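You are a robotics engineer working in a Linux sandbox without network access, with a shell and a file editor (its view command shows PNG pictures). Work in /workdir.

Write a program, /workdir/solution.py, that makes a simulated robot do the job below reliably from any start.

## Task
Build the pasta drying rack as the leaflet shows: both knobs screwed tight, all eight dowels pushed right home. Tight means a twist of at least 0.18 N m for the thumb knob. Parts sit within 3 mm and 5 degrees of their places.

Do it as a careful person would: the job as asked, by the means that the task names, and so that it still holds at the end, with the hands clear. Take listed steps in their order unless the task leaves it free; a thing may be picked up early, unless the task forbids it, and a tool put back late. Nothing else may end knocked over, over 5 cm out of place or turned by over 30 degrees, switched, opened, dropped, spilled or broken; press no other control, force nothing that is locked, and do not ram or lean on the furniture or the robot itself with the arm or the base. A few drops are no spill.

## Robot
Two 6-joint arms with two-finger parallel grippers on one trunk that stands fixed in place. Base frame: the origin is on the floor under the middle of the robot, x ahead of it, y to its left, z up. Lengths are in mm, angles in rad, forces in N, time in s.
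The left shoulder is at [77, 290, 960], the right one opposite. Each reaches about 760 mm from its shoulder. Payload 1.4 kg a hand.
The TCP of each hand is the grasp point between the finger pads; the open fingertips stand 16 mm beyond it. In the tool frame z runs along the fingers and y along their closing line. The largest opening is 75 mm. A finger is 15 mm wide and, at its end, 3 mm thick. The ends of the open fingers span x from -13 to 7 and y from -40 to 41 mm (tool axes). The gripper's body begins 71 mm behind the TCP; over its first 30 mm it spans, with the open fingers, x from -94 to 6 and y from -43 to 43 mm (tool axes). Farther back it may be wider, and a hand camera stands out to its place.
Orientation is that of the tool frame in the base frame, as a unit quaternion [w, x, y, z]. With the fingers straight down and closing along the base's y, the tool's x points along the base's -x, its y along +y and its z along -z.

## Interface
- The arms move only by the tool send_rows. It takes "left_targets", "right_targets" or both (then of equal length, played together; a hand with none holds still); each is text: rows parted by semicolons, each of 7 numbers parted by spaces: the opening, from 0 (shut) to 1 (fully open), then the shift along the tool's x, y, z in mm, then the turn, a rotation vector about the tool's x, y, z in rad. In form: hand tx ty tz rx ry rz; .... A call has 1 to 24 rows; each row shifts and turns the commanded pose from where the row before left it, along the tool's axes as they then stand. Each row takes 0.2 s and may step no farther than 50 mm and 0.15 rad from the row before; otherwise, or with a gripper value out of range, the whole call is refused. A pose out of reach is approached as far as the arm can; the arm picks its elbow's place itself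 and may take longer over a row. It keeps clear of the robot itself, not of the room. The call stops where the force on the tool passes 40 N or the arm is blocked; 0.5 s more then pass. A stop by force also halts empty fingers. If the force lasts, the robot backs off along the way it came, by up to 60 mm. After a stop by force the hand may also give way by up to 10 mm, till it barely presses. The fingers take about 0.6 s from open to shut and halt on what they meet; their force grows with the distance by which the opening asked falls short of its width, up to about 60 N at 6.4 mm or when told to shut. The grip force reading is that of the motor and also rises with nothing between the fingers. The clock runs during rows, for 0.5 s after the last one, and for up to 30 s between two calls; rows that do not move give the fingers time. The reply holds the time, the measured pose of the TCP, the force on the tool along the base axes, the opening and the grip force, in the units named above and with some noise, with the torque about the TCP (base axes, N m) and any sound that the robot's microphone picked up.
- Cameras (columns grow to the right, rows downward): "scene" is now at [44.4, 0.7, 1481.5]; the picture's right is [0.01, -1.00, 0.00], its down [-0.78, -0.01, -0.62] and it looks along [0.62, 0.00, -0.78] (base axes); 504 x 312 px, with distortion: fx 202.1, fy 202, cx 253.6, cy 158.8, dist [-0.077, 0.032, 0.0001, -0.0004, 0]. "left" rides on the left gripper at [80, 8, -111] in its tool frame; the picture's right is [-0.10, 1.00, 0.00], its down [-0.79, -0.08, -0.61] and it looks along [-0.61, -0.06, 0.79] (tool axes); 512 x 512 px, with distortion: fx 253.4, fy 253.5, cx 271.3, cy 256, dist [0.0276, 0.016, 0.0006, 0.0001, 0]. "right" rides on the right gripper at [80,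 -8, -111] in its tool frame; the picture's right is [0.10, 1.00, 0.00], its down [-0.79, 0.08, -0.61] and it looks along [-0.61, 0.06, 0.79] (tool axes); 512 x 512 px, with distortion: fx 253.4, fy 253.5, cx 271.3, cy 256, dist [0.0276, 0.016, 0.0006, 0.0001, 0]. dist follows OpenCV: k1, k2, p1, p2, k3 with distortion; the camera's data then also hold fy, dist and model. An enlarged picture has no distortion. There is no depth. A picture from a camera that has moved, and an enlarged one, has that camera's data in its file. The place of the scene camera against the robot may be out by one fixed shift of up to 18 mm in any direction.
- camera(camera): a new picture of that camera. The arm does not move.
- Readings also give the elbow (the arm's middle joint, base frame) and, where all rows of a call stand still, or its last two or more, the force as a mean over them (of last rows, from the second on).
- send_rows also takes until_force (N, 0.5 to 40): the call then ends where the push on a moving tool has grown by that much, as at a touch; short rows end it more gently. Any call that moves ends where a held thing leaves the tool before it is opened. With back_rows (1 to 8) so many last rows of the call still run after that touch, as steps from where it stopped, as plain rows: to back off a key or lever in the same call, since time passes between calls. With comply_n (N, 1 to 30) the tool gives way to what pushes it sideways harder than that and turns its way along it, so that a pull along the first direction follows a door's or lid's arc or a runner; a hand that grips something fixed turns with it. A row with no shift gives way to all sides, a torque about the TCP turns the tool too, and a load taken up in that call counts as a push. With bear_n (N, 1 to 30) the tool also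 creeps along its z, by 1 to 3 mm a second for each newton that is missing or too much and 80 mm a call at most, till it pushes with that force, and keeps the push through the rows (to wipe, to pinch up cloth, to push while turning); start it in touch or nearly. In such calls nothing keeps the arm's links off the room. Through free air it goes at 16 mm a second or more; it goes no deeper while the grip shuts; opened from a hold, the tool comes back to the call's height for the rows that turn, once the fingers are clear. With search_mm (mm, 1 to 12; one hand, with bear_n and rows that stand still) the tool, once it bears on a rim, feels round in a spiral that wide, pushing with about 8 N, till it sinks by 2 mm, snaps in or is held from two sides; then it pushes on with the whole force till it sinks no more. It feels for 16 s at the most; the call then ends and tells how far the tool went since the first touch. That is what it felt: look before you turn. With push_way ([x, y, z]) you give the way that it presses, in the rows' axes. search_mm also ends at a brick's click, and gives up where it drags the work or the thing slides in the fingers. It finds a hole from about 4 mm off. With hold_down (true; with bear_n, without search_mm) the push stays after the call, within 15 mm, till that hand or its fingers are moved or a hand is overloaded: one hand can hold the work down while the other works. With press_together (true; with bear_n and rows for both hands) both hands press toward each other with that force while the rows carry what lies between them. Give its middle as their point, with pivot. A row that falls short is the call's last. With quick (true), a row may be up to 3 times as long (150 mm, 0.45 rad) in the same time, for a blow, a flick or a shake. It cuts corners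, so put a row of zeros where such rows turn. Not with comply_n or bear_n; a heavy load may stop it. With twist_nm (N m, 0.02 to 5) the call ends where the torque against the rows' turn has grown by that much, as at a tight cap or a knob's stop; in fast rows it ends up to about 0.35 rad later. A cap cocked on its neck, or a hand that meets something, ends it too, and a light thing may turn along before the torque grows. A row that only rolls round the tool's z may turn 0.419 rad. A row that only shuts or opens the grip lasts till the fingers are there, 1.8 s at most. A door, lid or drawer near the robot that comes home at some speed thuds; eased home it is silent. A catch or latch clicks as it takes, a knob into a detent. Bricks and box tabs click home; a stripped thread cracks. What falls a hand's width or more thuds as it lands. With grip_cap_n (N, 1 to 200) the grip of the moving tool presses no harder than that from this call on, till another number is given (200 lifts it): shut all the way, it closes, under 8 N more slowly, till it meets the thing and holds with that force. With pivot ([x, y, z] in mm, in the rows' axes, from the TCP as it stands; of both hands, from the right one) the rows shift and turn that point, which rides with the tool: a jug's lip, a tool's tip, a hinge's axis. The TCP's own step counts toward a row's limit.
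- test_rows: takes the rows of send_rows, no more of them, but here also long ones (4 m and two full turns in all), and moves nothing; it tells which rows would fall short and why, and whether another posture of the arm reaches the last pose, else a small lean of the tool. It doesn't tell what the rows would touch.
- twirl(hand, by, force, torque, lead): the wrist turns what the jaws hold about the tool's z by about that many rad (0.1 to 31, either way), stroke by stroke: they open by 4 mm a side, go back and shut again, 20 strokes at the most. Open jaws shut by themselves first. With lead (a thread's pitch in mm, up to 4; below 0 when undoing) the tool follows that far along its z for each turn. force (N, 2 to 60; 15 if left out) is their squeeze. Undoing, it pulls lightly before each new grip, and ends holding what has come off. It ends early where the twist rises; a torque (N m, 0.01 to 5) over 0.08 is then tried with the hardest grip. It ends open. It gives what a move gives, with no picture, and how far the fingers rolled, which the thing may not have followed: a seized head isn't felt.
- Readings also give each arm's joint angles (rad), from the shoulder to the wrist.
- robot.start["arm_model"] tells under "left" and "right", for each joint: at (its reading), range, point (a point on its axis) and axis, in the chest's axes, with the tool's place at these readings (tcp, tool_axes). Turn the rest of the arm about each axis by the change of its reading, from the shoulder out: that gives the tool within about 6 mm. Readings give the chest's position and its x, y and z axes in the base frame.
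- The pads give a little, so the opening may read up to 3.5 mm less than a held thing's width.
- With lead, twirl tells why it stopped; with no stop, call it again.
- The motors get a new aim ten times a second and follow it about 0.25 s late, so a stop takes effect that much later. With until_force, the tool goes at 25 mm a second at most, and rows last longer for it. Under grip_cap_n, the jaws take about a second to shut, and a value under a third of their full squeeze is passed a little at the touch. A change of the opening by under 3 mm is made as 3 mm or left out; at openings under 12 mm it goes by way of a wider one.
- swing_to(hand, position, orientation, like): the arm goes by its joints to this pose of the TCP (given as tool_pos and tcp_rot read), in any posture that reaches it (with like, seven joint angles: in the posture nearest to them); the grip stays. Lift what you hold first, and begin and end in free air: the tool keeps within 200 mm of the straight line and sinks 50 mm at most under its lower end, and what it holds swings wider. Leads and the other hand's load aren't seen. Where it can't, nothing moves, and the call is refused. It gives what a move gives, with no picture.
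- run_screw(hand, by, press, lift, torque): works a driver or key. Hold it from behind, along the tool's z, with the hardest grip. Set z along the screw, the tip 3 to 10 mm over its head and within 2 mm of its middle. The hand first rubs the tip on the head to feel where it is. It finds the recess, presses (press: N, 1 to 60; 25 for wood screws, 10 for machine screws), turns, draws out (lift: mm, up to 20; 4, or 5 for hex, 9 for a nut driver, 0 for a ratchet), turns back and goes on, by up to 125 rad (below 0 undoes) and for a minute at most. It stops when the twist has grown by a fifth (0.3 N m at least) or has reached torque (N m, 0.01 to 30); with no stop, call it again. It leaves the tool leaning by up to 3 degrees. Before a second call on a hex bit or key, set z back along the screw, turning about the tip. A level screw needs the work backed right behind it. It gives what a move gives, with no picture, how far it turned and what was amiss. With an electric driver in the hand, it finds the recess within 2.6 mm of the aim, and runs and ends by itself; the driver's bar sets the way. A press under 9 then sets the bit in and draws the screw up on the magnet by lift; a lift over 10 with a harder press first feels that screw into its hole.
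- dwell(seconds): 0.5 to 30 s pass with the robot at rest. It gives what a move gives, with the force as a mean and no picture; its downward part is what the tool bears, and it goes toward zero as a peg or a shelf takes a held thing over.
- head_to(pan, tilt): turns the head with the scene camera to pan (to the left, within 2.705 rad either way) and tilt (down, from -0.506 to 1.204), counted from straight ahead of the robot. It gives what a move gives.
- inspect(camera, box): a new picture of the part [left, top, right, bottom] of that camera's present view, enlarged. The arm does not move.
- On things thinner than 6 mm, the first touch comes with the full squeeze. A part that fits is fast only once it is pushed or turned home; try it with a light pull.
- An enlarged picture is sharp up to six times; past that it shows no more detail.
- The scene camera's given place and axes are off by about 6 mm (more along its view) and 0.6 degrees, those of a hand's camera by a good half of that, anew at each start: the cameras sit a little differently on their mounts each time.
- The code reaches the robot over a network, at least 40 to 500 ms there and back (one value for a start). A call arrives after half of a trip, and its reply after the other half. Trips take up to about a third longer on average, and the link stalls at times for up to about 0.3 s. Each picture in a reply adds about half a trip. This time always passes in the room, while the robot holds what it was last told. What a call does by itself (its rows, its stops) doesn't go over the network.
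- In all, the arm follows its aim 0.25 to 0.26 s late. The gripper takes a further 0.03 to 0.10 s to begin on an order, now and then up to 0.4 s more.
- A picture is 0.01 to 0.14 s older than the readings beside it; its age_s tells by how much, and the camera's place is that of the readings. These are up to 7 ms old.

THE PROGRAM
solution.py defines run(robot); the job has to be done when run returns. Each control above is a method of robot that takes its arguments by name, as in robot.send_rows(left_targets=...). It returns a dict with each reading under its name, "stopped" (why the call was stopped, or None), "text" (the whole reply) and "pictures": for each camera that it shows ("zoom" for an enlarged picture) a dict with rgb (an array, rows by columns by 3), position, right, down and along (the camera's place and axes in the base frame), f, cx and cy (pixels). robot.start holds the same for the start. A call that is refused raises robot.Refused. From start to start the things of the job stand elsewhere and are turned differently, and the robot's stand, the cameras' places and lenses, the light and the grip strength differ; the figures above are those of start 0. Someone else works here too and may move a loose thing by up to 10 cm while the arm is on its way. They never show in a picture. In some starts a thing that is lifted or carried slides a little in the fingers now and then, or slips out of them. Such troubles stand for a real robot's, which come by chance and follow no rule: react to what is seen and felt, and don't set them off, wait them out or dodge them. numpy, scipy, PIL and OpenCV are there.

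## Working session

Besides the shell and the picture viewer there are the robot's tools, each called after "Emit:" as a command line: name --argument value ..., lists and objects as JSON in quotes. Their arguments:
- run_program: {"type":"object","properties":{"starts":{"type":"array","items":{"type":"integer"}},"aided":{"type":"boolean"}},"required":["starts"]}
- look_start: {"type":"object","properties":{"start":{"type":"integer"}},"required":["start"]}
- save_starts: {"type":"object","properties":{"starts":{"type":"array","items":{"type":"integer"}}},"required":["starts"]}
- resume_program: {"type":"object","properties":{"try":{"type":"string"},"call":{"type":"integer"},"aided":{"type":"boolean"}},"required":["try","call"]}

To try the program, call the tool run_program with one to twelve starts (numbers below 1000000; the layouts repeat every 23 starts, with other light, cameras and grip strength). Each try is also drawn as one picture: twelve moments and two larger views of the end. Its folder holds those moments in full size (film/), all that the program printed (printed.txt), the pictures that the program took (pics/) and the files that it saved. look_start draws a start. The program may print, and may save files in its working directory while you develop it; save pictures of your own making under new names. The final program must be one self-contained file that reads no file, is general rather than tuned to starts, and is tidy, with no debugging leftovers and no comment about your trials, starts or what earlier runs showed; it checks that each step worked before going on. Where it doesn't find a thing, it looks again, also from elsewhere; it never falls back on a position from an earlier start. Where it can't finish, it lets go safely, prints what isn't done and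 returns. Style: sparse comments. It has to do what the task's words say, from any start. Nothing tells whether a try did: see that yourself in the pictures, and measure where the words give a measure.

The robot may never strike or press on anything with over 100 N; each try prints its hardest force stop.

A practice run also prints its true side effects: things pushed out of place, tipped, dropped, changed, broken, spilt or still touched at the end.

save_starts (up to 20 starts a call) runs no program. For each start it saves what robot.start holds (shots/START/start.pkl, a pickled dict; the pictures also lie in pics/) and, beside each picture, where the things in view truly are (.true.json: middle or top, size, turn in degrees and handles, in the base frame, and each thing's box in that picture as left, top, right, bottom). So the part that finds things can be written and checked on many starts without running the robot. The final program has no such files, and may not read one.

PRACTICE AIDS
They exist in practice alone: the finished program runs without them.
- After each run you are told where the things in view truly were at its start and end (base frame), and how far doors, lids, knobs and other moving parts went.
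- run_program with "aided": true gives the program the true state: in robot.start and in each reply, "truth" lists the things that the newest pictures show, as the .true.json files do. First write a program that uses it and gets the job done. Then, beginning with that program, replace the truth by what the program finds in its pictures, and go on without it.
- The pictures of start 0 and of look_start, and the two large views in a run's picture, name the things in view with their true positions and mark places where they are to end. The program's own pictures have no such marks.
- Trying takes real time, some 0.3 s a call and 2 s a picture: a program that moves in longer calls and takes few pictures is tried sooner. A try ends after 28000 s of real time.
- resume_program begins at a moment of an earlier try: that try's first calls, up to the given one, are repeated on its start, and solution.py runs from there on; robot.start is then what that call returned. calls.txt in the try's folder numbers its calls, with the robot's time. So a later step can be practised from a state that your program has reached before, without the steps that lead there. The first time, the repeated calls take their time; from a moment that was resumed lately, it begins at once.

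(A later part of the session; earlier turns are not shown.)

```bash
cd /workdir; cat src/i_* src/j_*
```

```text
from h_scene import *

IN_GRIP = spread((0.6, 2.5, 0.6), (1.5, 1, 2))
CREEPS = spread((0.2, 0.03, 0.2), (0.04, 0.2, 0.04))
SLID = spread((4, 0.2, 4), (0.5, 5, 0.5))
FINGER_CORNER = np.array([6.0, 0, 16])
PAD_POINTS = ((0, (0, 0, 4)), (0.02, (1, 0, 9)), (0.06, (3, 0, 12.5)), (0.06, (-4, 0, 12.5)))
STAND_OFF, LIFT, CLEAR = 45.0, 48.0, 1.2
BACKS = np.array([shift(0, 0, -back) for back in (0, 15, 30, STAND_OFF)])


def corner_at(R, point):
    """The tool pose that puts the fingers' lowest corner at the point."""
    return pose(R, np.asarray(point, float) - R @ FINGER_CORNER)


def ease(margin):
    return np.minimum(margin, 0.25) + 0.05 * margin


def any_grips(shape):
    """All sorts of (cost, tool pose in the part's axes) to which the open hand can come."""
    grips = [(cost + extra, handle @ turned(EY, angle) @ shift(-np.array(pad, float)))
             for cost, handle in shape.handles for angle in range(0, 360, 10) for extra, pad in PAD_POINTS]
    balls = hand_balls(shape.opening)
    return [(cost, G) for cost, G in grips
            if min((box_distance(apply(G, balls[:, :3]), np.eye(4), *box) - balls[:, 3]).min() for box in shape.boxes) > 2]


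class Handler(Scene):
    """Plans grips, and takes and lets go of parts.

    Grips are (cost, tool pose in the part's axes); goals are (cost, the part's poses on the way in, ending at home).
    """

    def holder(self, bodies):
        return next((arm for arm in (self.left, self.right) if arm.held in bodies), None)

    def deliveries(self, arm, body, grips, goals):
        """The grips with which the arm can bring the body to a goal, as (margin, cost, grip, number of the goal)."""
        if not goals:
            return [(1.0, cost, grip, None) for cost, grip in grips]
        room, found = self.room(arm, ignore=[body], width=body.shape.opening, alone=True), []
        costs, ways = np.array([cost for cost, _ in goals]), np.array([way for _, way in goals])
        for cost, grip in grips:
            Q, margin = arm.ik(ways @ grip)
            margin = margin.min(1)
            k = next((k for k in np.argsort(costs - ease(margin)) if margin[k] > 0.04 and room.clearance(Q[k]).min() > CLEAR), None)
            if k is not None:
                found.append((margin[k], cost + costs[k], grip, k))
        return found

    def pickings(self, bodies, grips, goals=()):
        """Yields (arm, body, symmetry, grip, number of the goal) for lying bodies, the best first."""
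        S, options, rooms = np.array(bodies[0].shape.symmetries), [], {}
        for arm in (self.left, self.right):
            rooms[arm] = self.room(arm, width=bodies[0].shape.opening, alone=True)
            for body in (body for body in bodies if body.known):
                far = np.linalg.norm(body.point(*body.shape.middle) - arm.points[0]) / 4000
                for margin, cost, grip, k in self.deliveries(arm, body, grips, goals):
                    X = body.pose() @ S @ grip
                    reach = np.minimum(arm.ik(np.array([X, X @ BACKS[-1], shift(0, 0, LIFT) @ X]))[1].min(0), margin)
                    options += [(ease(reach[s]) - cost - far, arm, body, S[s], grip, k) for s in np.flatnonzero(reach > 0.04)]
        for merit, arm, body, symmetry, grip, k in sorted(options, key=lambda option: -option[0]):
            if rooms[arm].clearance(arm.ik(body.pose() @ symmetry @ grip @ BACKS)[0]).min() > CLEAR:
                yield arm, body, symmetry, grip, k

    def plan(self, bodies, grips, goals):
        """The best (arm, body, symmetry, grip, number of the goal) for one of the bodies, held or lying; or None."""
        arm = self.holder(bodies)
        if arm is None:
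            return next(self.pickings(bodies, grips, goals), None)
        body, now = arm.held, inv(arm.held.value)
        found = self.deliveries(arm, body, [(0.0, inv(S) @ now) for S in body.shape.symmetries], goals)
        if not found:
            return None
        _, _, grip, k = max(found, key=lambda one: ease(one[0]) - one[1])
        return arm, body, now @ inv(grip), grip, k

    @contextmanager
    def supposing(self, body, parent, local):
        arms = (self.left, self.right)
        before, held = self.world.filter.snapshot(), [arm.held for arm in arms]
        body.place(parent, local, np.zeros(6))
        for arm in arms:
            arm.held = body if arm is parent else None
        try:
            yield
        finally:
            self.world.filter.restore(before)
            self.left.held, self.right.held = held

    def free_place(self, arm, grips=None, goals=None):
        """A pose in which the held part can be laid on the board; if goals are given, one from which it can get there."""
        body, B = arm.held, self.board.pose()
        shape, rng = body.shape, self.world.rng
        count = 6000
        turns = np.array([turned(EZ, yaw) @ shape.rest for yaw in range(0, 360, 10)])
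        X = turns[rng.integers(len(turns), size=count)] @ np.array(shape.symmetries)[rng.integers(len(shape.symmetries), size=count)]
        X[:, :3, 3] += np.c_[rng.uniform(-0.5, 0.5, (count, 2)) * BOARD[:2], rng.choice([0.5, 4], count)]
        outline = shape.corners @ X[:, :3, :3].transpose(0, 2, 1) + X[:, None, :3, 3]
        X = B @ X[(np.abs(outline[..., :2]) < BOARD[:2] / 2 - 12).all((1, 2))]
        tools = X @ inv(body.value)
        Q, margin = arm.ik(tools)
        margin = np.minimum(margin, arm.ik(shift(0, 0, LIFT) @ tools)[1])
        room, balls = self.room(arm, ignore=[body], width=shape.opening, alone=True), shape.balls()
        things = [(b.pose(), *box) for b in self.world.bodies if b.known and b not in (body, self.board) for box in b.shape.boxes]
        tried = 0
        for k in np.argsort(-ease(margin) + 0.02 * (X[:, 2, 3] - B[2, 3] - shape.rest[2, 3]))[:min((margin > 0.06).sum(), 600)]:
            points = apply(X[k], balls[:, :3])
            if min((box_distance(points, *thing) - balls[:, 3]).min() for thing in things) < 22 \
                    or room.clearance(arm.ik(tools[k] @ BACKS)[0]).min() < CLEAR:
                continue
            with self.supposing(body, self.board, inv(B) @ X[k]):
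                if not goals or self.plan([body], grips, goals):
                    return X[k]
            tried += 1
            if tried > 25:
                break
        return None

    def meeting(self, giver, grips, goals=()):
        """Where the held part can be passed to the other hand, as (pose of the part, symmetry, the new grip); or None."""
        body, taker, rng = giver.held, self.other(giver), self.world.rng
        now, theirs, mine = inv(body.value), hand_balls(body.shape.opening), hand_balls(body.shape.opening)
        options = []
        for _, cost, grip, _ in self.deliveries(taker, body, grips, goals):
            for S in body.shape.symmetries:
                apart = (cdist(apply(body.value @ S @ grip, mine[:, :3]), theirs[:, :3]) - mine[:, 3:] - theirs[:, 3]).min()
                if apart > 4:
                    options.append((cost - min(apart, 25) / 150 + 0.03 * rng.random(), S, grip))
        X = np.tile(np.eye(4), (12000, 1, 1))
        X[:, :3, :3] = Rotation.from_quat(rng.standard_normal((len(X), 4))).as_matrix()
        X[:, :3, 3] = rng.uniform((290, -200, 930), (520, 200, 1200), (len(X), 3)) - X[:, :3, :3] @ np.array(body.shape.middle)
        spare = np.minimum(giver.ik(X @ now)[1], giver.ik(X @ now @ BACKS[-1])[1])
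        X, spare = X[spare > 0.12], spare[spare > 0.12]
        rooms = self.room(giver, alone=True), self.room(taker, alone=True)
        for _, S, grip in sorted(options, key=lambda option: option[0])[:30]:
            T = X @ S @ grip
            margin = np.minimum(np.minimum(taker.ik(T)[1], taker.ik(T @ BACKS[-1])[1]), spare)
            for k in np.argsort(-margin)[:min((margin > 0.12).sum(), 40)]:
                Qg, Qt = giver.ik(X[k] @ now @ BACKS)[0], taker.ik(T[k] @ BACKS)[0]
                (A, ra), (B, rb) = giver.balls(Qg[0], 60), taker.balls(Qt[0], 60)
                apart = cdist(A[0], B[0]) - ra[:, None] - rb
                if min(rooms[0].clearance(Qg).min(), rooms[1].clearance(Qt).min()) > 30 and apart[np.add.outer(ra, rb) > 45].min() > 25:
                    return X[k], S, grip
        return None

    def way_on(self, arm, grips, goals):
        """What to do with a part that is held in a way that does not suit its goals; None if nothing helps."""
        X = self.free_place(arm, grips, goals)
        if X is not None:
            return lambda: self.lay_down(arm, X)
        found = self.meeting(arm, grips, goals)
        return found and (lambda: self.pass_on(arm, *found))

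    def fetch(self, bodies, grips, goals):
        """Takes up a part that lies awkwardly, in whatever way leads on."""
        mixed = [(cost + 0.08 * self.world.rng.random(), grip) for cost, grip in any_grips(bodies[0].shape)]
        picks = list(islice(self.pickings(bodies, mixed), 48))[::4]
        if not picks:
            for body in bodies:
                body.known = False
            raise Trouble(f"no {bodies[0].name} lies where a hand can take it")

        def leads_on(arm, body, symmetry, grip, _):
            with self.supposing(body, arm, inv(symmetry @ grip)):
                return self.plan([body], grips, goals) or self.way_on(arm, grips, goals)

        arm, body, symmetry, grip, _ = next((pick for pick in picks if leads_on(*pick)), picks[0])
        print('   fetch', arm.side, body.name, len(picks), grip[:3, 3], grip[:3, 2])
        body.relabel(symmetry)
        self.take(arm, body, grip)

    def regrip(self, arm, grips, goals):
        self.find_held(arm)
        action = self.way_on(arm, grips, goals)
        found = not action and self.meeting(arm, any_grips(arm.held.shape))
        if action:
            action()
        elif found:
            self.pass_on(arm, *found)
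        else:
            self.lay_down(arm)

    def lay_down(self, arm, X=None):
        body = arm.held
        X = self.free_place(arm) if X is None else X
        if X is None:
            raise Trouble(f"there is no place to lay the {body.name} down")
        print('   lay down', arm.side, body.name, X[:3, 3])
        hand = self.hand_for(arm, body, X)
        self.go(arm, shift(0, 0, LIFT) @ hand)
        self.line(arm, shift(0, 0, 14) @ hand, 10)
        self.settle(arm, shift(0, 0, 14) @ hand, 1.3)
        self.nudge(arm, -EZ * 15, pace=4)
        local = inv(self.board.pose()) @ X
        body.place(self.board, shift(0, 0, body.shape.rest[2, 3] - local[2, 3]) @ local, np.zeros(6))
        body.loosen(ON_BOARD, flat(body.point(*body.shape.middle)))
        self.draw_back(arm, body.shape.opening)

    def pass_on(self, giver, X, symmetry, grip):
        body, taker = giver.held, self.other(giver)
        print('   pass on', giver.side, body.name, X[:3, 3], grip[:3, 3], grip[:3, 2])
        self.park(taker)
        self.travel(giver, self.hand_for(giver, body, X))
        body.relabel(symmetry)
        self.travel(taker, body.pose() @ grip @ BACKS[-1], body.shape.opening)
        self.find_held(giver, self.pictures(apply(body.pose(), body.shape.corners), None, 25), (CREEPS, SLID))
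        self.close_on(taker, body, grip)
        self.draw_back(giver, body.shape.opening)
        self.park(giver)

    def find_held(self, arm, views=None, slides=(CREEPS, SLID, SLID * 3)):
        """Measures a part in the fingers, where it may have slid."""
        body = arm.held
        if views is None:
            views = self.pictures(apply(body.pose(), body.shape.corners), [arm.camera, self.world.head], 25)
        report = self.world.fit_best(views, [body], [lambda s=s: body.loosen(s, arm.pose()) for s in slides])
        return agreement(self.world.fit_along(views, body, 36) or report) > 0.5

    def go(self, arm, X, opening=None):
        """Travels, after sending the other arm away if it is in the way."""
        Q = arm.ik(X[None])[0]
        if self.room(arm).clearance(Q)[0] < min(self.room(arm, alone=True).clearance(Q)[0], 30):
            self.park(self.other(arm))
        try:
            self.travel(arm, X, opening)
        except NoWay:
            self.park(self.other(arm))
            self.travel(arm, X, opening)

    def draw_near(self, arm, body, grip):
        X = self.stand_off(arm, body.pose() @ grip)
        if np.linalg.norm(gap(arm.pose(), X)[0]) > 8:
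            self.go(arm, X, body.shape.opening)

    def take(self, arm, body, grip, lift=LIFT):
        shape = body.shape
        self.go(arm, self.stand_off(arm, body.pose() @ grip), shape.opening)
        before = body.pose() @ grip
        views = self.pictures(apply(body.pose(), shape.corners), [arm.camera, self.world.head], 15)
        changes = [lambda s=s: body.loosen(s, flat(body.point(*shape.middle))) for s in (JOSTLED, SHOVED, RAISED, TILTED)]
        bodies = [b for b in self.world.bodies if b is body or not (b.fitted and b in self.dowels)]
        report = self.world.fit_best(views, bodies, changes)
        if report.get(body, (0, 0))[0] > 0.45 and not body.fitted:
            report.update(self.world.fit_along(views, body, 99))
        if report.get(body, (0, 0))[0] < 0.6:
            body.known = body.fitted
            raise Trouble(f"the {body.name} is not where it was")
        if np.linalg.norm(gap(before, body.pose() @ grip)[0]) > 9:
            raise Moved(f"the {body.name} does not keep still")
        self.close_on(arm, body, grip)
        if lift:
            self.line(arm, shift(0, 0, lift) @ arm.pose(), 10)

    def reach_in(self, arm, X):
        self.play(arm, [self.aim_for(arm, between(X, self.stand_off(arm, X), t)) for t in (0.78, 0.5, 0.27, 0.11, 0.04)])
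        self.settle(arm, X, 1.3)

    def close_on(self, arm, body, grip):
        shape = body.shape
        try:
            self.reach_in(arm, body.pose() @ grip)
            self.grip(arm, 0)
            if not -4.5 < arm.width - shape.across(grip[:3, 1]) < 2:
                raise Trouble(f"the {body.name} is not in the fingers")
        except Trouble:
            self.draw_back(arm, shape.opening)
            raise
        body.attach(arm)
        body.loosen(IN_GRIP, arm.pose())
        for point in shape.centre_line(apply(inv(body.value), (0, 0, 5))):
            body.pin(point, EY, 0.0, 0.25)
        arm.held, arm.grasp = body, arm.width

    def stand_off(self, arm, X):
        """A pose within reach from which the open fingers can go straight to X."""
        level = unit(X[:3, 2] * (1, 1, 0))
        ways = (-X[:3, 2], unit(EZ - X[:3, 2]), unit(0.4 * EZ - level), unit(0.15 * EZ - level))
        poses = np.array([shift(way * STAND_OFF) @ X @ turned(EY, -tip) for tip in (0, 6) for way in ways])
        return poses[np.minimum(arm.ik(poses)[1], 0.03).argmax()]

    def draw_back(self, arm, opening):
        arm.held = None
        self.grip(arm, opening)
        self.line(arm, self.stand_off(arm, arm.pose()), 15)

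    def hand_for(self, arm, body, X):
        """The tool pose that puts a held body at X."""
        return X @ inv(body.pose()) @ arm.pose()
from i_hand import *

HOVER = 28.0


class Feed:
    """Leads a held part along a line to its seat on the rack, and learns on the way what friction and sag leave over.

    Distances count from home, against the way in.
    """

    def __init__(self, job, arm, base, seat, ways=()):
        self.job, self.arm, self.body, self.base, self.seat = job, arm, arm.held, base, seat
        self.shape, self.trim, self.probe = self.body.shape, np.zeros(6), np.zeros(3)
        self.tip, self.ways = np.mean(self.shape.tips, 0), ways
        self.out = self.distance()

    def goal(self):
        return shift(self.probe) @ self.base.pose() @ self.seat

    def way(self):
        return self.goal()[:3, :3] @ self.shape.way

    def mouths(self):
        return apply(self.goal(), self.shape.tips) - self.way() * self.shape.depth

    def miss(self):
        G, X = self.goal(), self.body.pose()
        return apply(G, self.tip) - apply(X, self.tip), gap(X, G)[1]

    def distance(self):
        return self.miss()[0] @ self.way()

    def aside(self):
        return self.miss()[0] - self.way() * self.distance()

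    def doubt(self):
        """How far the tip may be off across the way."""
        H = skew(self.way()) @ self.body.rows_against(self.base, self.tip)
        return np.sqrt(np.linalg.eigvalsh(H @ self.body.filter.P @ H.T).max())

    def hand(self, out, side=0.0):
        G = self.goal()
        X = shift(self.trim[:3] + side - self.way() * out) @ turn_about(apply(G, self.tip), self.trim[3:]) @ G
        return self.job.hand_for(self.arm, self.body, X)

    def aim(self, out, force=0.0, side=0.0):
        return self.job.aim_for(self.arm, self.hand(out, side), [(self.way() * force, self.body.point(*self.tip))])

    def move(self, out, force=0.0, pace=10.0):
        self.out = out
        return self.job.play(self.arm, self.job.steps(self.arm.aim, self.aim(out, force), pace, 0.04))

    def look(self, wide=False):
        """Measures the part against the rack; either may have shifted."""
        job, body = self.job, self.body
        hands = [self.arm.camera, job.other(self.arm).camera]
        views = job.pictures(np.vstack([apply(body.pose(), self.shape.corners), self.mouths()]),
                             [job.world.head] + hands[:1 + wide], 20)
        for mouth, tip in zip(self.mouths(), apply(body.pose(), self.shape.tips)) if not wide else ():
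            views += job.pictures([mouth + self.way() * 25, tip - self.way() * 40], hands, 30)
        if agreement(job.find_rack(views, scales=(1, 10, 40))) < 0.55:
            raise Trouble("the rack is not where it should be")
        if not job.find_held(self.arm, views, (CREEPS, SLID, SLID * 3)[:2 + wide]):
            raise Trouble(f"the {body.name} is not where it should be")

    def is_in(self, leeway=0.0):
        """Whether the tips are in; if so, that tells where they are."""
        if self.distance() > self.shape.depth - 3 or np.linalg.norm(self.aside()) > 3 + leeway * self.doubt():
            return False
        across = np.eye(3) - np.outer(self.way(), self.way())
        self.body.filter.measure(across @ self.body.rows_against(self.base, self.tip), self.aside(), 0.4)
        return True

    def arrive(self, *wishes):
        """Brings the part before its seat and has the other hand's camera look on from each wish in turn."""
        job, watcher = self.job, self.job.other(self.arm)
        self.out = self.shape.depth + HOVER
        job.go(self.arm, self.hand(self.out))
        busy = [job.hand_for(self.arm, self.body, self.goal() @ X) for X in self.ways]
        for number, wish in enumerate(wishes or [None]):
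            if wish:
                job.vantage(watcher, self.mouths(), watcher.sign * wish[0], *wish[1:], keep_off=busy)
            if number == 0:
                self.look(wide=True)
            self.look()
            if self.doubt() < 0.3:
                break

    def approach(self, until, step, gain, lag=9.0):
        """Steps on until so far from home; False if something holds it up."""
        while self.distance() > until:
            if self.distance() - self.out > lag:
                return False
            self.trim += gain * np.r_[self.aside(), self.miss()[1]]
            self.move(self.out - step)
        return True

    def line_up(self, anew=False):
        self.move(self.shape.depth + (15 if anew else 20))
        self.approach(self.shape.depth + 9, 2.0, 0.35)
        if not anew:
            self.look()
        return self.approach(self.shape.depth + 2.5, 1.2, 0.22)

    def wiggle(self, force, radius):
        u = unit(np.cross(self.way(), [0.6, 0.5, 0.6]))
        turns = np.linspace(0, 0.999, 17)[1:]
        sides = [(u * np.cos(t * 4.5 * np.pi) + np.cross(self.way(), u) * np.sin(t * 4.5 * np.pi)) * radius * np.sin(t * np.pi) ** 0.6
                 for t in turns]
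        self.move(self.distance() - 3, force)
        self.job.play(self.arm, [self.aim(self.out, force, side) for side in sides])

    def feel_in(self, drags):
        """Sets the tips on the rim and draws them lightly across it; once they sink they are no longer steered."""
        depth, free, stuck = self.shape.depth, self.trim.copy(), 0
        self.approach(depth - 5, 2.0, 0.0, 6.5)
        while self.distance() > depth - 5 and drags > 0 and stuck < 4:
            if self.distance() < depth - 1.1:
                stuck += 1
                self.trim[:3] = 0.5 * (self.trim[:3] + free[:3] - self.aside())
                self.move(self.distance() - 4, 0.4 * stuck)
            else:
                drags -= 1
                self.trim[:3] += 0.6 * self.aside()
                self.move(self.distance() - 2.5, 0.5)
        self.trim[:3] = free[:3] - self.aside()
        self.move(self.distance() - 1.5)
        return free

    def enter(self, drags=7):
        """Brings the tips in. A touch on the rim tells their depth, which sharpens the pictures for the next try."""
        depth = self.shape.depth
        for attempt in range(10):
            self.line_up(attempt > 0)
            free = self.feel_in(drags)
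            self.probe = np.zeros(3)
            self.look()
            if self.is_in():
                return
            if abs(self.distance() - depth) < 1.0:
                rows = self.way() @ self.body.rows_against(self.base, self.tip)
                self.body.filter.measure(rows, self.distance() - depth + 0.2, 0.25)
            if self.distance() < depth - 1.1:
                self.probe = -self.aside()
            elif attempt >= 1:
                u = unit(np.cross(self.way(), [0.6, 0.5, 0.6]))
                self.probe = rot(self.way() * 2.4 * attempt) @ u * (0.7 + 0.1 * attempt)
            self.move(self.distance() + 4)
            self.trim = free
        raise Trouble(f"the {self.body.name} would not go in")

    def press_home(self):
        """Pushes the part home, or at least so far in that it can be let go."""
        for attempt in range(4):
            if attempt:
                self.trim[:3] = -self.aside() + 0.5 * (self.trim[:3] + self.aside())
                self.wiggle(self.shape.push, 2.5)
            self.approach(0.0, 3.0, 0.0, 6.0)
            self.move(self.distance() - 2, self.shape.push)
            self.move(self.distance() - 1.5)
            self.look()
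            if not self.is_in(2) or self.distance() < 1.2 + 0.25 * attempt:
                break
        if self.distance() > self.shape.depth - 9 or not self.is_in(2):
            raise Trouble(f"the {self.body.name} would not go home")

    def back_out(self):
        """Draws the part clear of the rack; False if it sticks there."""
        while self.distance() < self.shape.depth + 15 and np.linalg.norm(self.aside()) < 20:
            self.move(max(self.out, self.distance()) + 4)
            if self.out - self.distance() > 12:
                self.move(self.distance())
                return False
        return True

    def holds_fast(self):
        """Lifts the part a little and sees whether the rack comes along."""
        job, X, level = self.job, self.arm.aim, self.distance()
        for _ in range(6):
            if self.distance() < level + 2:
                job.nudge(self.arm, -self.way() * 2.5)
        views = job.pictures([self.mouths()[0] + EZ * 25, self.mouths()[0] - EZ * 45], None, 30)
        before = job.world.filter.snapshot()
        job.beam.loosen(spread((0.3, 0.3, 2), (0.3, 1, 0.2)))
        job.world.fit(views, [self.body, job.beam])
        risen = apply(inv(job.beam.pose()), self.body.point())[2] - BEAM[2] / 2 - (STUD_TOP - POST_TOP - BEAM[2])
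        job.world.filter.restore(before)
        print('   pull: hand rose', round(self.distance() - level, 2), 'from', round(level, 2), 'risen', round(risen, 2), 'aim', gap(X, self.arm.aim)[0])
        if risen > 1.5:
            return False
        job.play(self.arm, [X])
        return True
```

```bash
cd /workdir; cat src/k_* src/l_*
```

```text
from j_feed import *

POST_SEAT = FOOT[2] / 2 - TENON
BEAM_SEAT = shift(0, 0, POST_SEAT + POST_TOP + BEAM[2] / 2)
BEST_PLACE = np.array([415.0, 0.0])
FIRM_TWIST, BEARING_DOWN = 0.33, 3.5

POST_GRIPS = [(abs(pitch - 35) / 300, pose(tool_axes(0, pitch * DEG), (-3, 0, 142))) for pitch in (35, 27, 18, 8)]
BEAM_GRIPS = [(abs(pitch - 52) / 300 + abs(x + 5) / 300, pose(tool_axes(0, pitch * DEG), (x, 0, 6)))
              for pitch in (52, 46, 40, 58, 64) for x in (-5, -25, 15, 35)]
KNOB_GRIPS = [(abs(pitch - 50) / 400, corner_at(tool_axes(0, pitch * DEG), EZ * 3)) for pitch in (50, 44, 38, 56)]
DOWEL_GRIPS = [(abs(pitch - 75) / 300 + (10 - deep) / 60, corner_at(tool_axes(0, pitch * DEG), -EZ * deep))
               for pitch in (75, 65, 85) for deep in (10, 3.5)]
NUDGE_GRIPS = {"beam": np.array([pose(tool_axes(0, pitch * DEG), (-108, 0, 4)) for pitch in (20, 30, 40, 50, 60)]),
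               "dowel": np.array([turned(EX, roll) @ corner_at(tool_axes(0, pitch * DEG), (-50, 0, -10))
                                  for roll in range(-50, 51, 10) for pitch in range(35, 86, 10)])}


class Builder(Handler):
    """The steps of the leaflet."""

    def __init__(self, robot):
        super().__init__(robot)
        self.seats, self.holds, self.wound, self.offsets, self.askew, self.nudges = {}, {}, {}, {}, [], Counter()
        self.tight, self.unconfirmed, self.looked_over = {}, set(), False
        self.feed = self.engaged = None

    def bring(self, bodies, grips, base, seats, ways=()):
        """Takes up a loose one of the bodies for one of the (cost, seat) choices; returns its feed."""
        bodies = [body for body in bodies if not body.fitted]
        shape = bodies[0].shape
        ways = [shift(-shape.way * out) for out in (shape.depth + HOVER, shape.depth, 0)] + list(ways)
        for arm in (self.left, self.right):
            if arm.held and arm.held.name != bodies[0].name:
                self.lay_down(arm)
            elif arm.held:
                bodies = [arm.held]
        for _ in range(8):
            goals = [(cost, [base.pose() @ seat @ X for X in ways]) for cost, seat in seats]
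            choice, holder = self.plan(bodies, grips, goals), self.holder(bodies)
            try:
                if choice:
                    arm, body, symmetry, grip, k = choice
                    print('   plan', arm.side, body.name, body.point(), grip[:3, 3], grip[:3, 2], k)
                    body.relabel(symmetry)
                    if not holder:
                        self.take(arm, body, grip)
                    self.feed = Feed(self, arm, base, seats[k][1], ways)
                    return self.feed
                if not any(self.deliveries(arm, bodies[0], grips, goals) for arm in (self.left, self.right)):
                    raise Trouble(f"no hand can reach the place of the {bodies[0].name}")
                if holder:
                    self.regrip(holder, grips, goals)
                else:
                    self.fetch(bodies, grips, goals)
            except Moved:
                continue
        raise Trouble(f"the {bodies[0].name} could not be taken in a way that suits its place")

    def leave(self, feed):
        """Counts a part as sitting in its seat, until a look tells otherwise."""
        arm, body, out = feed.arm, feed.body, min(feed.distance(), feed.shape.depth)
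        self.holds[body], self.seats[body] = (arm, inv(body.value)), feed.seat
        self.feed = arm.held = None
        body.fitted, self.looked_over = True, False
        self.seat(body, feed.base, out * (out > 2))
        if body not in self.knobs:
            self.unconfirmed.add(body)

    def let_go(self, feed):
        self.leave(feed)
        self.draw_back(feed.arm, feed.shape.opening)

    def slipped(self, arm, body):
        """A post may have been caught by its stud, and a part that was over its seat may have fallen into it."""
        feed, stud = self.feed, shift(0, 0, (POST_TOP + STUD_TOP) / 2)
        if body in self.posts and arm.width > 2:
            body.correct(np.r_[EZ * (inv(body.value) - stud)[2, 3], 0, 0, 0])
            body.loosen(spread((2, 2, 9), 3), body.pose() @ stud)
            arm.grasp = arm.width
        elif not feed or feed.body is not body or np.linalg.norm(feed.miss()[0]) > body.shape.depth + HOVER + 15:
            super().slipped(arm, body)
        else:
            self.engaged = arm, body.shape.opening
            if body in self.knobs:
                arm.held = None
                body.place(self.board, inv(self.board.pose()) @ feed.goal(), spread(1, 1))
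            else:
                self.leave(feed)

    def standing_out(self, body, views=None):
        """Measures how far a fitted part is from home; None if it is not to be seen there."""
        way = body.shape.way
        if views is None:
            views = self.pictures(apply(body.pose(), body.shape.corners), None, 30)
            self.find_rack(views, body)

        def guess(out):
            self.seat(body, body.parent, out)
            body.loosen(spread(np.abs(way) * 1.2, 0))

        guesses = [lambda out=out: guess(out) for out in np.arange(0, body.shape.depth + 1, 3)]
        if agreement(self.world.fit_best(views, [body], guesses, 0.12, judge=lambda: self.world.support(views, body, way))) < 0.5:
            self.seat(body, body.parent)
            return None
        out = -(apply(inv(self.seats[body]) @ body.value, body.shape.pivot) - body.shape.pivot) @ way
        print('   standing out', body.name, round(out, 2), round(self.world.support(views, body, way), 2))
        return out

    def confirm(self, body):
        """Makes sure that a part is home, and takes hold of it for another push if it is not."""
        arm, grip = self.holds[body]
        self.draw_near(arm, body, grip)
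        for limit in (2.0, 2.2, 2.6):
            out = self.standing_out(body)
            if out is None:
                self.park_both()
                out = self.standing_out(body)
            if out is None:
                self.lose(body)
                raise Trouble(f"the {body.name} has left its place")
            if out < limit:
                break
            base = body.parent
            self.take(arm, body, grip, 0)
            body.fitted = False
            self.feed = Feed(self, arm, base, self.seats[body])
            self.feed.look()
            self.feed.press_home()
            self.let_go(self.feed)
        else:
            raise Trouble(f"the {body.name} does not stay home")
        self.unconfirmed.remove(body)
        if body not in self.dowels:
            body.pin(np.zeros(3), EZ, self.seats[body][2, 3], 0.1)
        for post in self.posts if body is self.beam else ():
            self.seats[post] = inv(BEAM_SEAT) @ self.seats[post]
            self.seat(post, self.beam)

    def look_over(self):
        """A last look at the whole rack, with the hands clear."""
        self.park_both()
        self.reseat()
        views = self.pictures(np.vstack([apply(body.pose(), body.shape.corners) for body in self.rack()]), [self.world.head], 15)
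        for side in (1, -1):
            views += self.pictures([self.beam.point(x, side * y, 0) for x in (-110, 110) for y in (-25, 160)], [self.world.head], 10)
        if agreement(self.find_rack(views, scales=(1, 10, 40))) < 0.55:
            raise Trouble("the rack is not where it should be")
        for dowel in self.dowels:
            out = self.standing_out(dowel, views)
            if out is None or out > 2:
                self.unconfirmed.add(dowel)
        self.offsets = {body: (inv(self.seats[body]) @ body.value)[1, 3] for body in [self.beam] + self.dowels}
        print('   askew', np.array(list(self.offsets.values())).round(1))
        self.askew = [body for body, offset in self.offsets.items()
                      if abs(offset) > (1.5 if body is self.beam else 1.0) + 0.25 * self.nudges[body]]
        self.looked_over = True

    def straighten(self, body):
        """Pushes a part that has swung sideways in its seat back in line, with one finger."""
        shape, side = body.shape, np.sign(self.offsets[body])
        self.askew.remove(body)
        self.nudges[body] += 1
        line = lambda: body.parent.pose() @ self.seats[body] @ shape.settled(0)
        grips, opening, options = shift(0, -2 * side, 0) @ NUDGE_GRIPS[body.name], shape.opening + 5, []
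        for arm in (self.left, self.right):
            Q, margin = arm.ik(line() @ grips)
            merit = np.minimum(self.room(arm, ignore=[body], width=opening, alone=True).clearance(Q) / 40, ease(margin))
            options.append((merit.max(), arm, grips[merit.argmax()]))
        merit, arm, grip = max(options, key=lambda option: option[0])
        print('   straighten', arm.side, body.name, self.seats[body][:2, 3], side, round(merit, 2), grip[:3, 2])
        if merit < 0.03:
            return
        self.looked_over = False
        self.go(arm, self.stand_off(arm, line() @ grip), opening)
        self.find_rack(self.pictures(apply(self.beam.pose(), self.beam.shape.corners), [arm.camera, self.world.head], 60))
        self.engaged = arm, opening
        self.reach_in(arm, line() @ grip)
        self.find_rack(self.pictures(apply(self.beam.pose(), self.beam.shape.corners), [arm.camera], 60))
        toward = np.sign(side * grip[1, 1])
        middle = apply(inv(arm.pose()) @ line(), apply(grip, (0, 0, 8)) * (1, 0, 0))[1]
        print('   nudge', round(toward * middle, 2))
        self.grip(arm, shape.width + max(2 * toward * middle, 1.0))
        self.engaged = None
        self.draw_back(arm, opening)

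    def better_place(self, arm, seat):
        """Where the arms can work best on the rack, among the places to which the held post can slide the foot."""
        start, (lo, hi) = self.foot.pose(), self.foot.shape.boxes[0]
        others = np.vstack([apply(b.pose(), b.shape.balls()[:, :3]) for b in self.world.bodies
                            if b.known and b.parent is self.board and b is not self.foot])
        apart = lambda X: box_distance(others, X, lo, hi).min()
        cost = lambda X: np.linalg.norm((X[:2, 3] - BEST_PLACE) * (1, 0.6)) + 0.12 * np.linalg.norm(gap(start, X)[0]) \
            + 3 * abs(heading(X) / DEG) + 0.15 * max(48 - apart(X), 0) ** 2
        targets = [flat(start[:3, 3] + (dx, dy, 0), heading(start) * keep)
                   for dx in range(-220, 61, 10) for dy in range(-140, 141, 10) for keep in (0, 0.3, 0.6, 1)]
        targets = [X for X in targets if self.inside(inv(self.board.pose()) @ X)[0] > 70]
        room = self.room(arm, ignore=self.rack() + [arm.held], alone=True)
        for target in sorted(targets, key=cost):
            path = [between(start, target, t) for t in np.linspace(0, 1, 12)]
            Q, margin = arm.ik(np.array([self.hand_for(arm, arm.held, X @ seat) for X in path]))
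            if min(map(apart, path)) > min(apart(start) - 2, 20) and margin.min() > 0.03 and room.clearance(Q).min() > 8:
                return target
        return start

    def slide_foot(self, feed):
        arm, post, seat = feed.arm, feed.body, feed.seat
        start, target, trim = self.foot.pose(), self.better_place(arm, seat), np.zeros(4)
        d, w = gap(start, target)
        if np.linalg.norm(d) < 15 and abs(w[2]) < 4 * DEG:
            return
        self.park(self.other(arm))
        count = int(max(np.linalg.norm(d) / 20, abs(w[2]) / 0.1)) + 1
        for k in range(1, count + 4):
            wanted = between(start, target, min(k / count, 1)) @ seat
            X = shift(trim[:3]) @ wanted @ flat((0, 0, 0), trim[3])
            pull = unit(d) * 1.2 * (k <= count)
            self.play(arm, self.steps(arm.aim, self.aim_for(arm, self.hand_for(arm, post, X), [(pull, post.point())]), 5, 0.03))
            self.find_held(arm, self.pictures(apply(post.pose(), post.shape.corners), [arm.camera], 25), (CREEPS, SLID))
            miss, turn = gap(post.pose(), wanted)
            trim += 0.4 * np.r_[miss[:2], 0, turn[2]]
            now = inv(self.board.pose()) @ post.pose() @ inv(seat)
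            self.foot.place(self.board, flat(np.r_[now[:2, 3], FOOT[2] / 2], heading(now)), spread((2, 2, 0.1), (0.06, 0.06, 2)))
            if np.linalg.norm(miss) > 15:
                break
        feed.trim[:], feed.out = 0, 0.0
        with suppress(Trouble):
            feed.look(wide=True)
        if feed.distance() > 2:
            feed.press_home()

    def set_post(self):
        taken = [self.seats[post][0, 3] for post in self.posts if post.fitted]
        seats = [(0.03 * (x < 0) + 0.02 * abs(quarter), shift(x, 0, POST_SEAT) @ turned(EZ, 90 * quarter))
                 for x in (POST_SPAN, -POST_SPAN) if x not in taken for quarter in (-1, 0, 1)]
        feed = self.bring(self.posts, POST_GRIPS, self.foot, seats)
        feed.arrive((80, 18, 240), (50, 42, 240))
        feed.enter()
        feed.press_home()
        if feed.distance() < 2 and feed.arm.width > Post.width / 2:
            self.slide_foot(feed)
        self.let_go(feed)

    def set_beam(self):
        feed = self.bring([self.beam], BEAM_GRIPS, self.foot, [(0, BEAM_SEAT)])
        feed.arrive((75, -8, 270), (35, -5, 270))
        feed.enter()
        feed.press_home()
        self.let_go(feed)

    def start_knob(self, post):
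        """Sets a knob on a stud and turns it till it holds against a pull."""
        seats = [(0, shift(0, 0, STUD_TOP) @ X) for X in Knob.symmetries]
        feed = self.bring(self.knobs, KNOB_GRIPS, post, seats, [turned(EZ, -25), turned(EZ, -50)])
        arm, knob = feed.arm, feed.body
        self.wound[knob] = 0.0
        feed.arrive((30, 12, 240), (90, 12, 240))
        for _ in range(5):
            feed.line_up()
            feed.approach(-4.0, 1.5, 0.0, 7.0)
            feed.look()
            print('   knob rests', feed.distance(), feed.aside())
            if np.linalg.norm(feed.aside()) > 2.5 + 2 * feed.doubt():
                continue
            top, X = feed.mouths()[0], shift(feed.aside()) @ arm.pose()
            swing = np.array([turn_about(top, -EZ * a * DEG) @ X for a in range(6, 67, 6)])
            Q, margin = arm.ik(swing)
            free = (margin > 0.03) & (self.room(arm, ignore=[knob]).clearance(Q) > 1)
            swing = swing[:max(np.r_[free, False].argmin(), 4)]
            self.play(arm, [self.aim_for(arm, Y, [(-EZ * 2, top)]) for Y in swing] + [self.aim_for(arm, swing[-1])])
            print('   turned', len(swing) * 6)
            if feed.holds_fast():
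                self.wound[knob] = len(swing) * 6 * DEG
                self.let_go(feed)
                return
        raise Trouble("the knob would not take the thread")

    def knob_hand(self, knob, yaw, pitch):
        return corner_at(tool_axes(yaw, pitch), knob.point() + EZ * 4)

    def widest_swing(self, knob):
        """The best (arm, pitch, first heading, last heading) for strokes round a knob."""
        yaws, swings = np.arange(150, -151, -3) * DEG, []
        for arm in (self.left, self.right):
            room = self.room(arm, ignore=[knob], width=knob.shape.opening, alone=True)
            for pitch in np.array([40, 35, 45, 30, 50]) * DEG:
                good = np.ones(len(yaws), bool)
                for dip, least in ((0, 0.06), (4 * DEG, -1)):
                    Q, margin = arm.ik(np.array([self.knob_hand(knob, yaw, pitch - dip) for yaw in yaws]))
                    good &= (margin > least) & (room.clearance(Q) > 2)
                ends = np.flatnonzero(np.diff(np.r_[0, good, 0])).reshape(-1, 2)
                for first, last in ends:
                    spare = max(last - first - 32, 0) // 2
                    swings.append((last - first - 2 * spare + 0.1 * spare - abs(pitch / DEG - 40) * 0.15, arm, pitch,
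                                   yaws[first + spare], yaws[last - 1 - spare]))
        if not swings or max(s[0] for s in swings) < 6:
            raise Trouble("no hand can turn the knob")
        return max(swings, key=lambda swing: swing[0])[1:]

    def look_at_knob(self, arm, knob):
        """Finds the knob and the rack, which may have turned along with it; returns the gap under the knob."""
        views = self.pictures([knob.point() + EZ * 25, knob.point() - EZ * 35], [arm.camera], 30)

        def admit(scale, turn):
            knob.loosen(spread((0.05, 0.05, 0.3), 0))
            self.foot.loosen(NUDGED * scale)
            self.foot.loosen(spread(0, (0, 0, turn)), flat(knob.point()))

        report = self.world.fit_best(views, self.rack(), [lambda: admit(2, 0), lambda: admit(20, 0), lambda: admit(20, 7)])
        if report.get(knob, (0, 0))[0] < 0.4 or agreement(report) < 0.55:
            raise Trouble("the knob is not where it should be")
        return knob.value[2, 3] - POST_TOP - BEAM[2]

    def twist(self, arm, X):
        """The hand's twist on a knob, by the motors' torque and by how far the wrist trails the pose X."""
        return (self.reply[arm.side + "_moment"][2] - gap(arm.read_pose, self.aim_for(arm, X))[1][2] / DEG * 0.26) / 2

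    def screw_down(self, knob):
        arm, pitch, first, last = self.widest_swing(knob)
        print('   swing', arm.side, pitch / DEG, first / DEG, last / DEG)
        hand, opening = lambda yaw: self.knob_hand(knob, yaw, pitch), knob.shape.opening - 4
        yaws, trim, twists = np.linspace(first, last, int((first - last) / 0.12) + 2), np.zeros(3), []
        self.park(self.other(arm))
        self.go(arm, self.stand_off(arm, hand(first)), opening)
        self.look_at_knob(arm, knob)
        self.line(arm, hand(first), 10)
        self.engaged = arm, opening
        for stroke in range(150):
            self.settle(arm, hand(first), 3.0)
            to_go = THREAD_TURNS - self.wound[knob] / (2 * np.pi)
            if stroke % 2 == 0 or to_go < 1.5:
                seen = self.look_at_knob(arm, knob)
                trim += 0.4 * gap(arm.pose(), hand(first))[0]
                print('   stroke', stroke, 'to go', round(to_go, 2), 'gap', round(seen, 2), 'trim', trim)
            if to_go < -2:
                break
            if min(to_go, seen) - (first - last) / (2 * np.pi) > 0.4 and not twists:
                self.grip(arm, 0, [self.aim_for(arm, hand(yaw)) for yaw in yaws[1:]])
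            elif twist := self.feel_for_stop(arm, knob, hand, first, last, twists):
                if seen > 2.5:
                    raise Trouble("the knob binds before it is down")
                self.engaged, self.tight[knob] = None, twist
                self.draw_back(arm, opening)
                return
            if arm.width < knob.shape.width - 6:
                raise Trouble("the fingers missed the knob")
            self.wound[knob] += first - last
            knob.value[2, 3] -= (first - last) / (2 * np.pi)
            self.grip(arm, opening, [self.aim_for(arm, shift(trim + EZ * 4 * (k > 1)) @ hand(yaws[k])) for k in range(len(yaws) - 1)[::-1]])
        raise Trouble("the knob does not get tight")

    def feel_for_stop(self, arm, knob, hand, first, last, twists):
        """One stroke in small steps. Returns the twist once it has risen firmly over that of free running, else 0.

        The hand bears down, so that the rack does not turn along on the board.
        """
        self.grip(arm, 0)
        yaw, rise, tight = first, np.zeros(1), False
        while yaw > last + 0.01 and not tight:
            yaw = max(yaw - (3.5 if rise[-1] > 0.08 or yaw == first else 8) * DEG, last)
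            self.play(arm, self.steps(arm.aim, self.aim_for(arm, hand(yaw), [(-EZ * BEARING_DOWN, knob.point())]), 12))
            twists.append(self.twist(arm, hand(yaw)))
            free = np.clip(np.percentile(twists, 35), 0.03, 0.22) if len(twists) > 5 else 0.12
            rise = np.array(twists[-8:]) - free
            print('      yaw %.0f twist %.2f free %.2f' % (yaw / DEG, twists[-1], free), self.reply[arm.side + "_moment"][2], self.force(arm))
            tight = rise[-1] > FIRM_TWIST and (rise > 0.2).sum() > 1 or (rise > 0.2).sum() > 5
        self.line(arm, hand(yaw + 1.5 * DEG * tight), 12)
        return rise.max() * tight

    def set_knob(self, post):
        if not any(knob.parent is post for knob in self.knobs):
            self.start_knob(post)
        self.screw_down(next(knob for knob in self.knobs if knob.parent is post))

    def dowel_seat(self, x, side, roll=0):
        return flat((x, side * (BEAM[1] / 2 - HOLE_DEPTH + DOWEL_HALF), 0), -side * np.pi / 2) @ turned(EX, roll)

    def set_dowel(self, x, side):
        seats = [(abs(roll) / 1500, self.dowel_seat(x, side, roll)) for roll in range(-70, 71, 10)]
        near = [dowel for dowel in self.dowels if (inv(self.foot.pose()) @ dowel.pose())[1, 3] * side > 0 and dowel.known and not dowel.fitted]
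        self.reseat()
        feed = self.bring(near or self.dowels, DOWEL_GRIPS, self.beam, seats)
        feed.body.relabel(inv(feed.seat) @ self.dowel_seat(x, side))
        feed.seat = self.dowel_seat(x, side)
        self.park(self.other(feed.arm))
        feed.arrive()
        feed.enter(0)
        feed.press_home()
        self.let_go(feed)
from k_build import *

# A picture that shows too little can also end in a numerical error.
SETBACKS = (Trouble, ValueError, LookupError, cv2.error)


class Job(Builder):
    def prepare(self):
        self.park_both()
        self.find_work_board()
        self.list_parts()
        self.take_stock(lambda: True)
        for arm in (self.left, self.right):
            self.calibrate(arm)
        self.take_stock(lambda: all(body.known for body in self.parts()))

    def to_do(self):
        """The steps that are left, in the leaflet's order, as (words, method, arguments)."""
        steps = [(f"pushing a {body.name} home", self.confirm, (body,)) for body in self.rack() if body in self.unconfirmed]
        steps += [("a post", self.set_post, ()) for post in self.posts if not post.fitted]
        steps += [("the beam", self.set_beam, ())] * (not self.beam.fitted)
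        steps += [("a knob", self.set_knob, (post,)) for post in sorted(self.posts, key=lambda post: -post.value[0, 3])
                  if not any(knob.parent is post for knob in self.tight)]
        filled = [self.seats[dowel][:2, 3] for dowel in self.dowels if dowel.fitted]
        steps += [(f"a dowel from the {words}", self.set_dowel, (x, side)) for words, side in (("left", 1), ("right", -1))
                  for x in HOLES if not any(at == x and y * side > 0 for at, y in filled)]
        steps += [(f"straightening a {body.name}", self.straighten, (body,)) for body in self.askew]
        return steps + [("a last look", self.look_over, ())] * (not self.looked_over)

    def free_hands(self):
        feed, engaged, self.feed, self.engaged = self.feed, self.engaged, None, None
        if feed is not None and feed.arm.held is feed.body and not feed.back_out():
            self.let_go(feed)
        if engaged is not None:
            self.draw_back(*engaged)

    def recover(self, afresh):
        self.free_hands()
        for arm in (self.left, self.right):
            if afresh and arm.held:
                self.lay_down(arm)
        self.park_both()
        self.reseat()
        self.take_stock(lambda: all(body.known for body in self.parts()))

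    def build(self):
        in_a_row = in_all = 0
        while self.to_do():
            try:
                if in_a_row:
                    self.recover(in_a_row == 3)
                if not self.foot.known:
                    raise Trouble("the foot was not found")
                _, step, arguments = self.to_do()[0]
                step(*arguments)
                in_a_row = 0
            except SETBACKS as trouble:
                print('TROUBLE', repr(trouble))
                in_a_row, in_all = in_a_row + 1, in_all + 1
                if in_a_row > 6 or in_all > 30:
                    raise
        self.park_both()

    def report(self):
        crooked = [body.name for body, offset in self.offsets.items() if abs(offset) > 2.2]
        print("The rack is built; the knobs took", " and ".join(f"{twist:.2f}" for twist in self.tight.values()), "N m.")
        if crooked:
            print("Not done: straightening a", " and a ".join(crooked))

    def stand_down(self):
        """Leaves things as safely as it can."""
        laying_down = [lambda arm=arm: arm.held and self.lay_down(arm) for arm in (self.left, self.right)]
        for action in (self.free_hands, *laying_down, self.park_both):
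            try:
                action()
            except SETBACKS as trouble:
                print("While standing down:", trouble)


def run(robot):
    job = Job(robot)
    try:
        job.prepare()
        job.build()
        job.report()
    except SETBACKS as trouble:
        left = [words for words, _, _ in job.to_do()] if job.board else ["the whole rack"]
        print(f"Stopped because {trouble}. Not done: {', '.join(left) or 'moving the hands clear'}.")
        job.stand_down()
```

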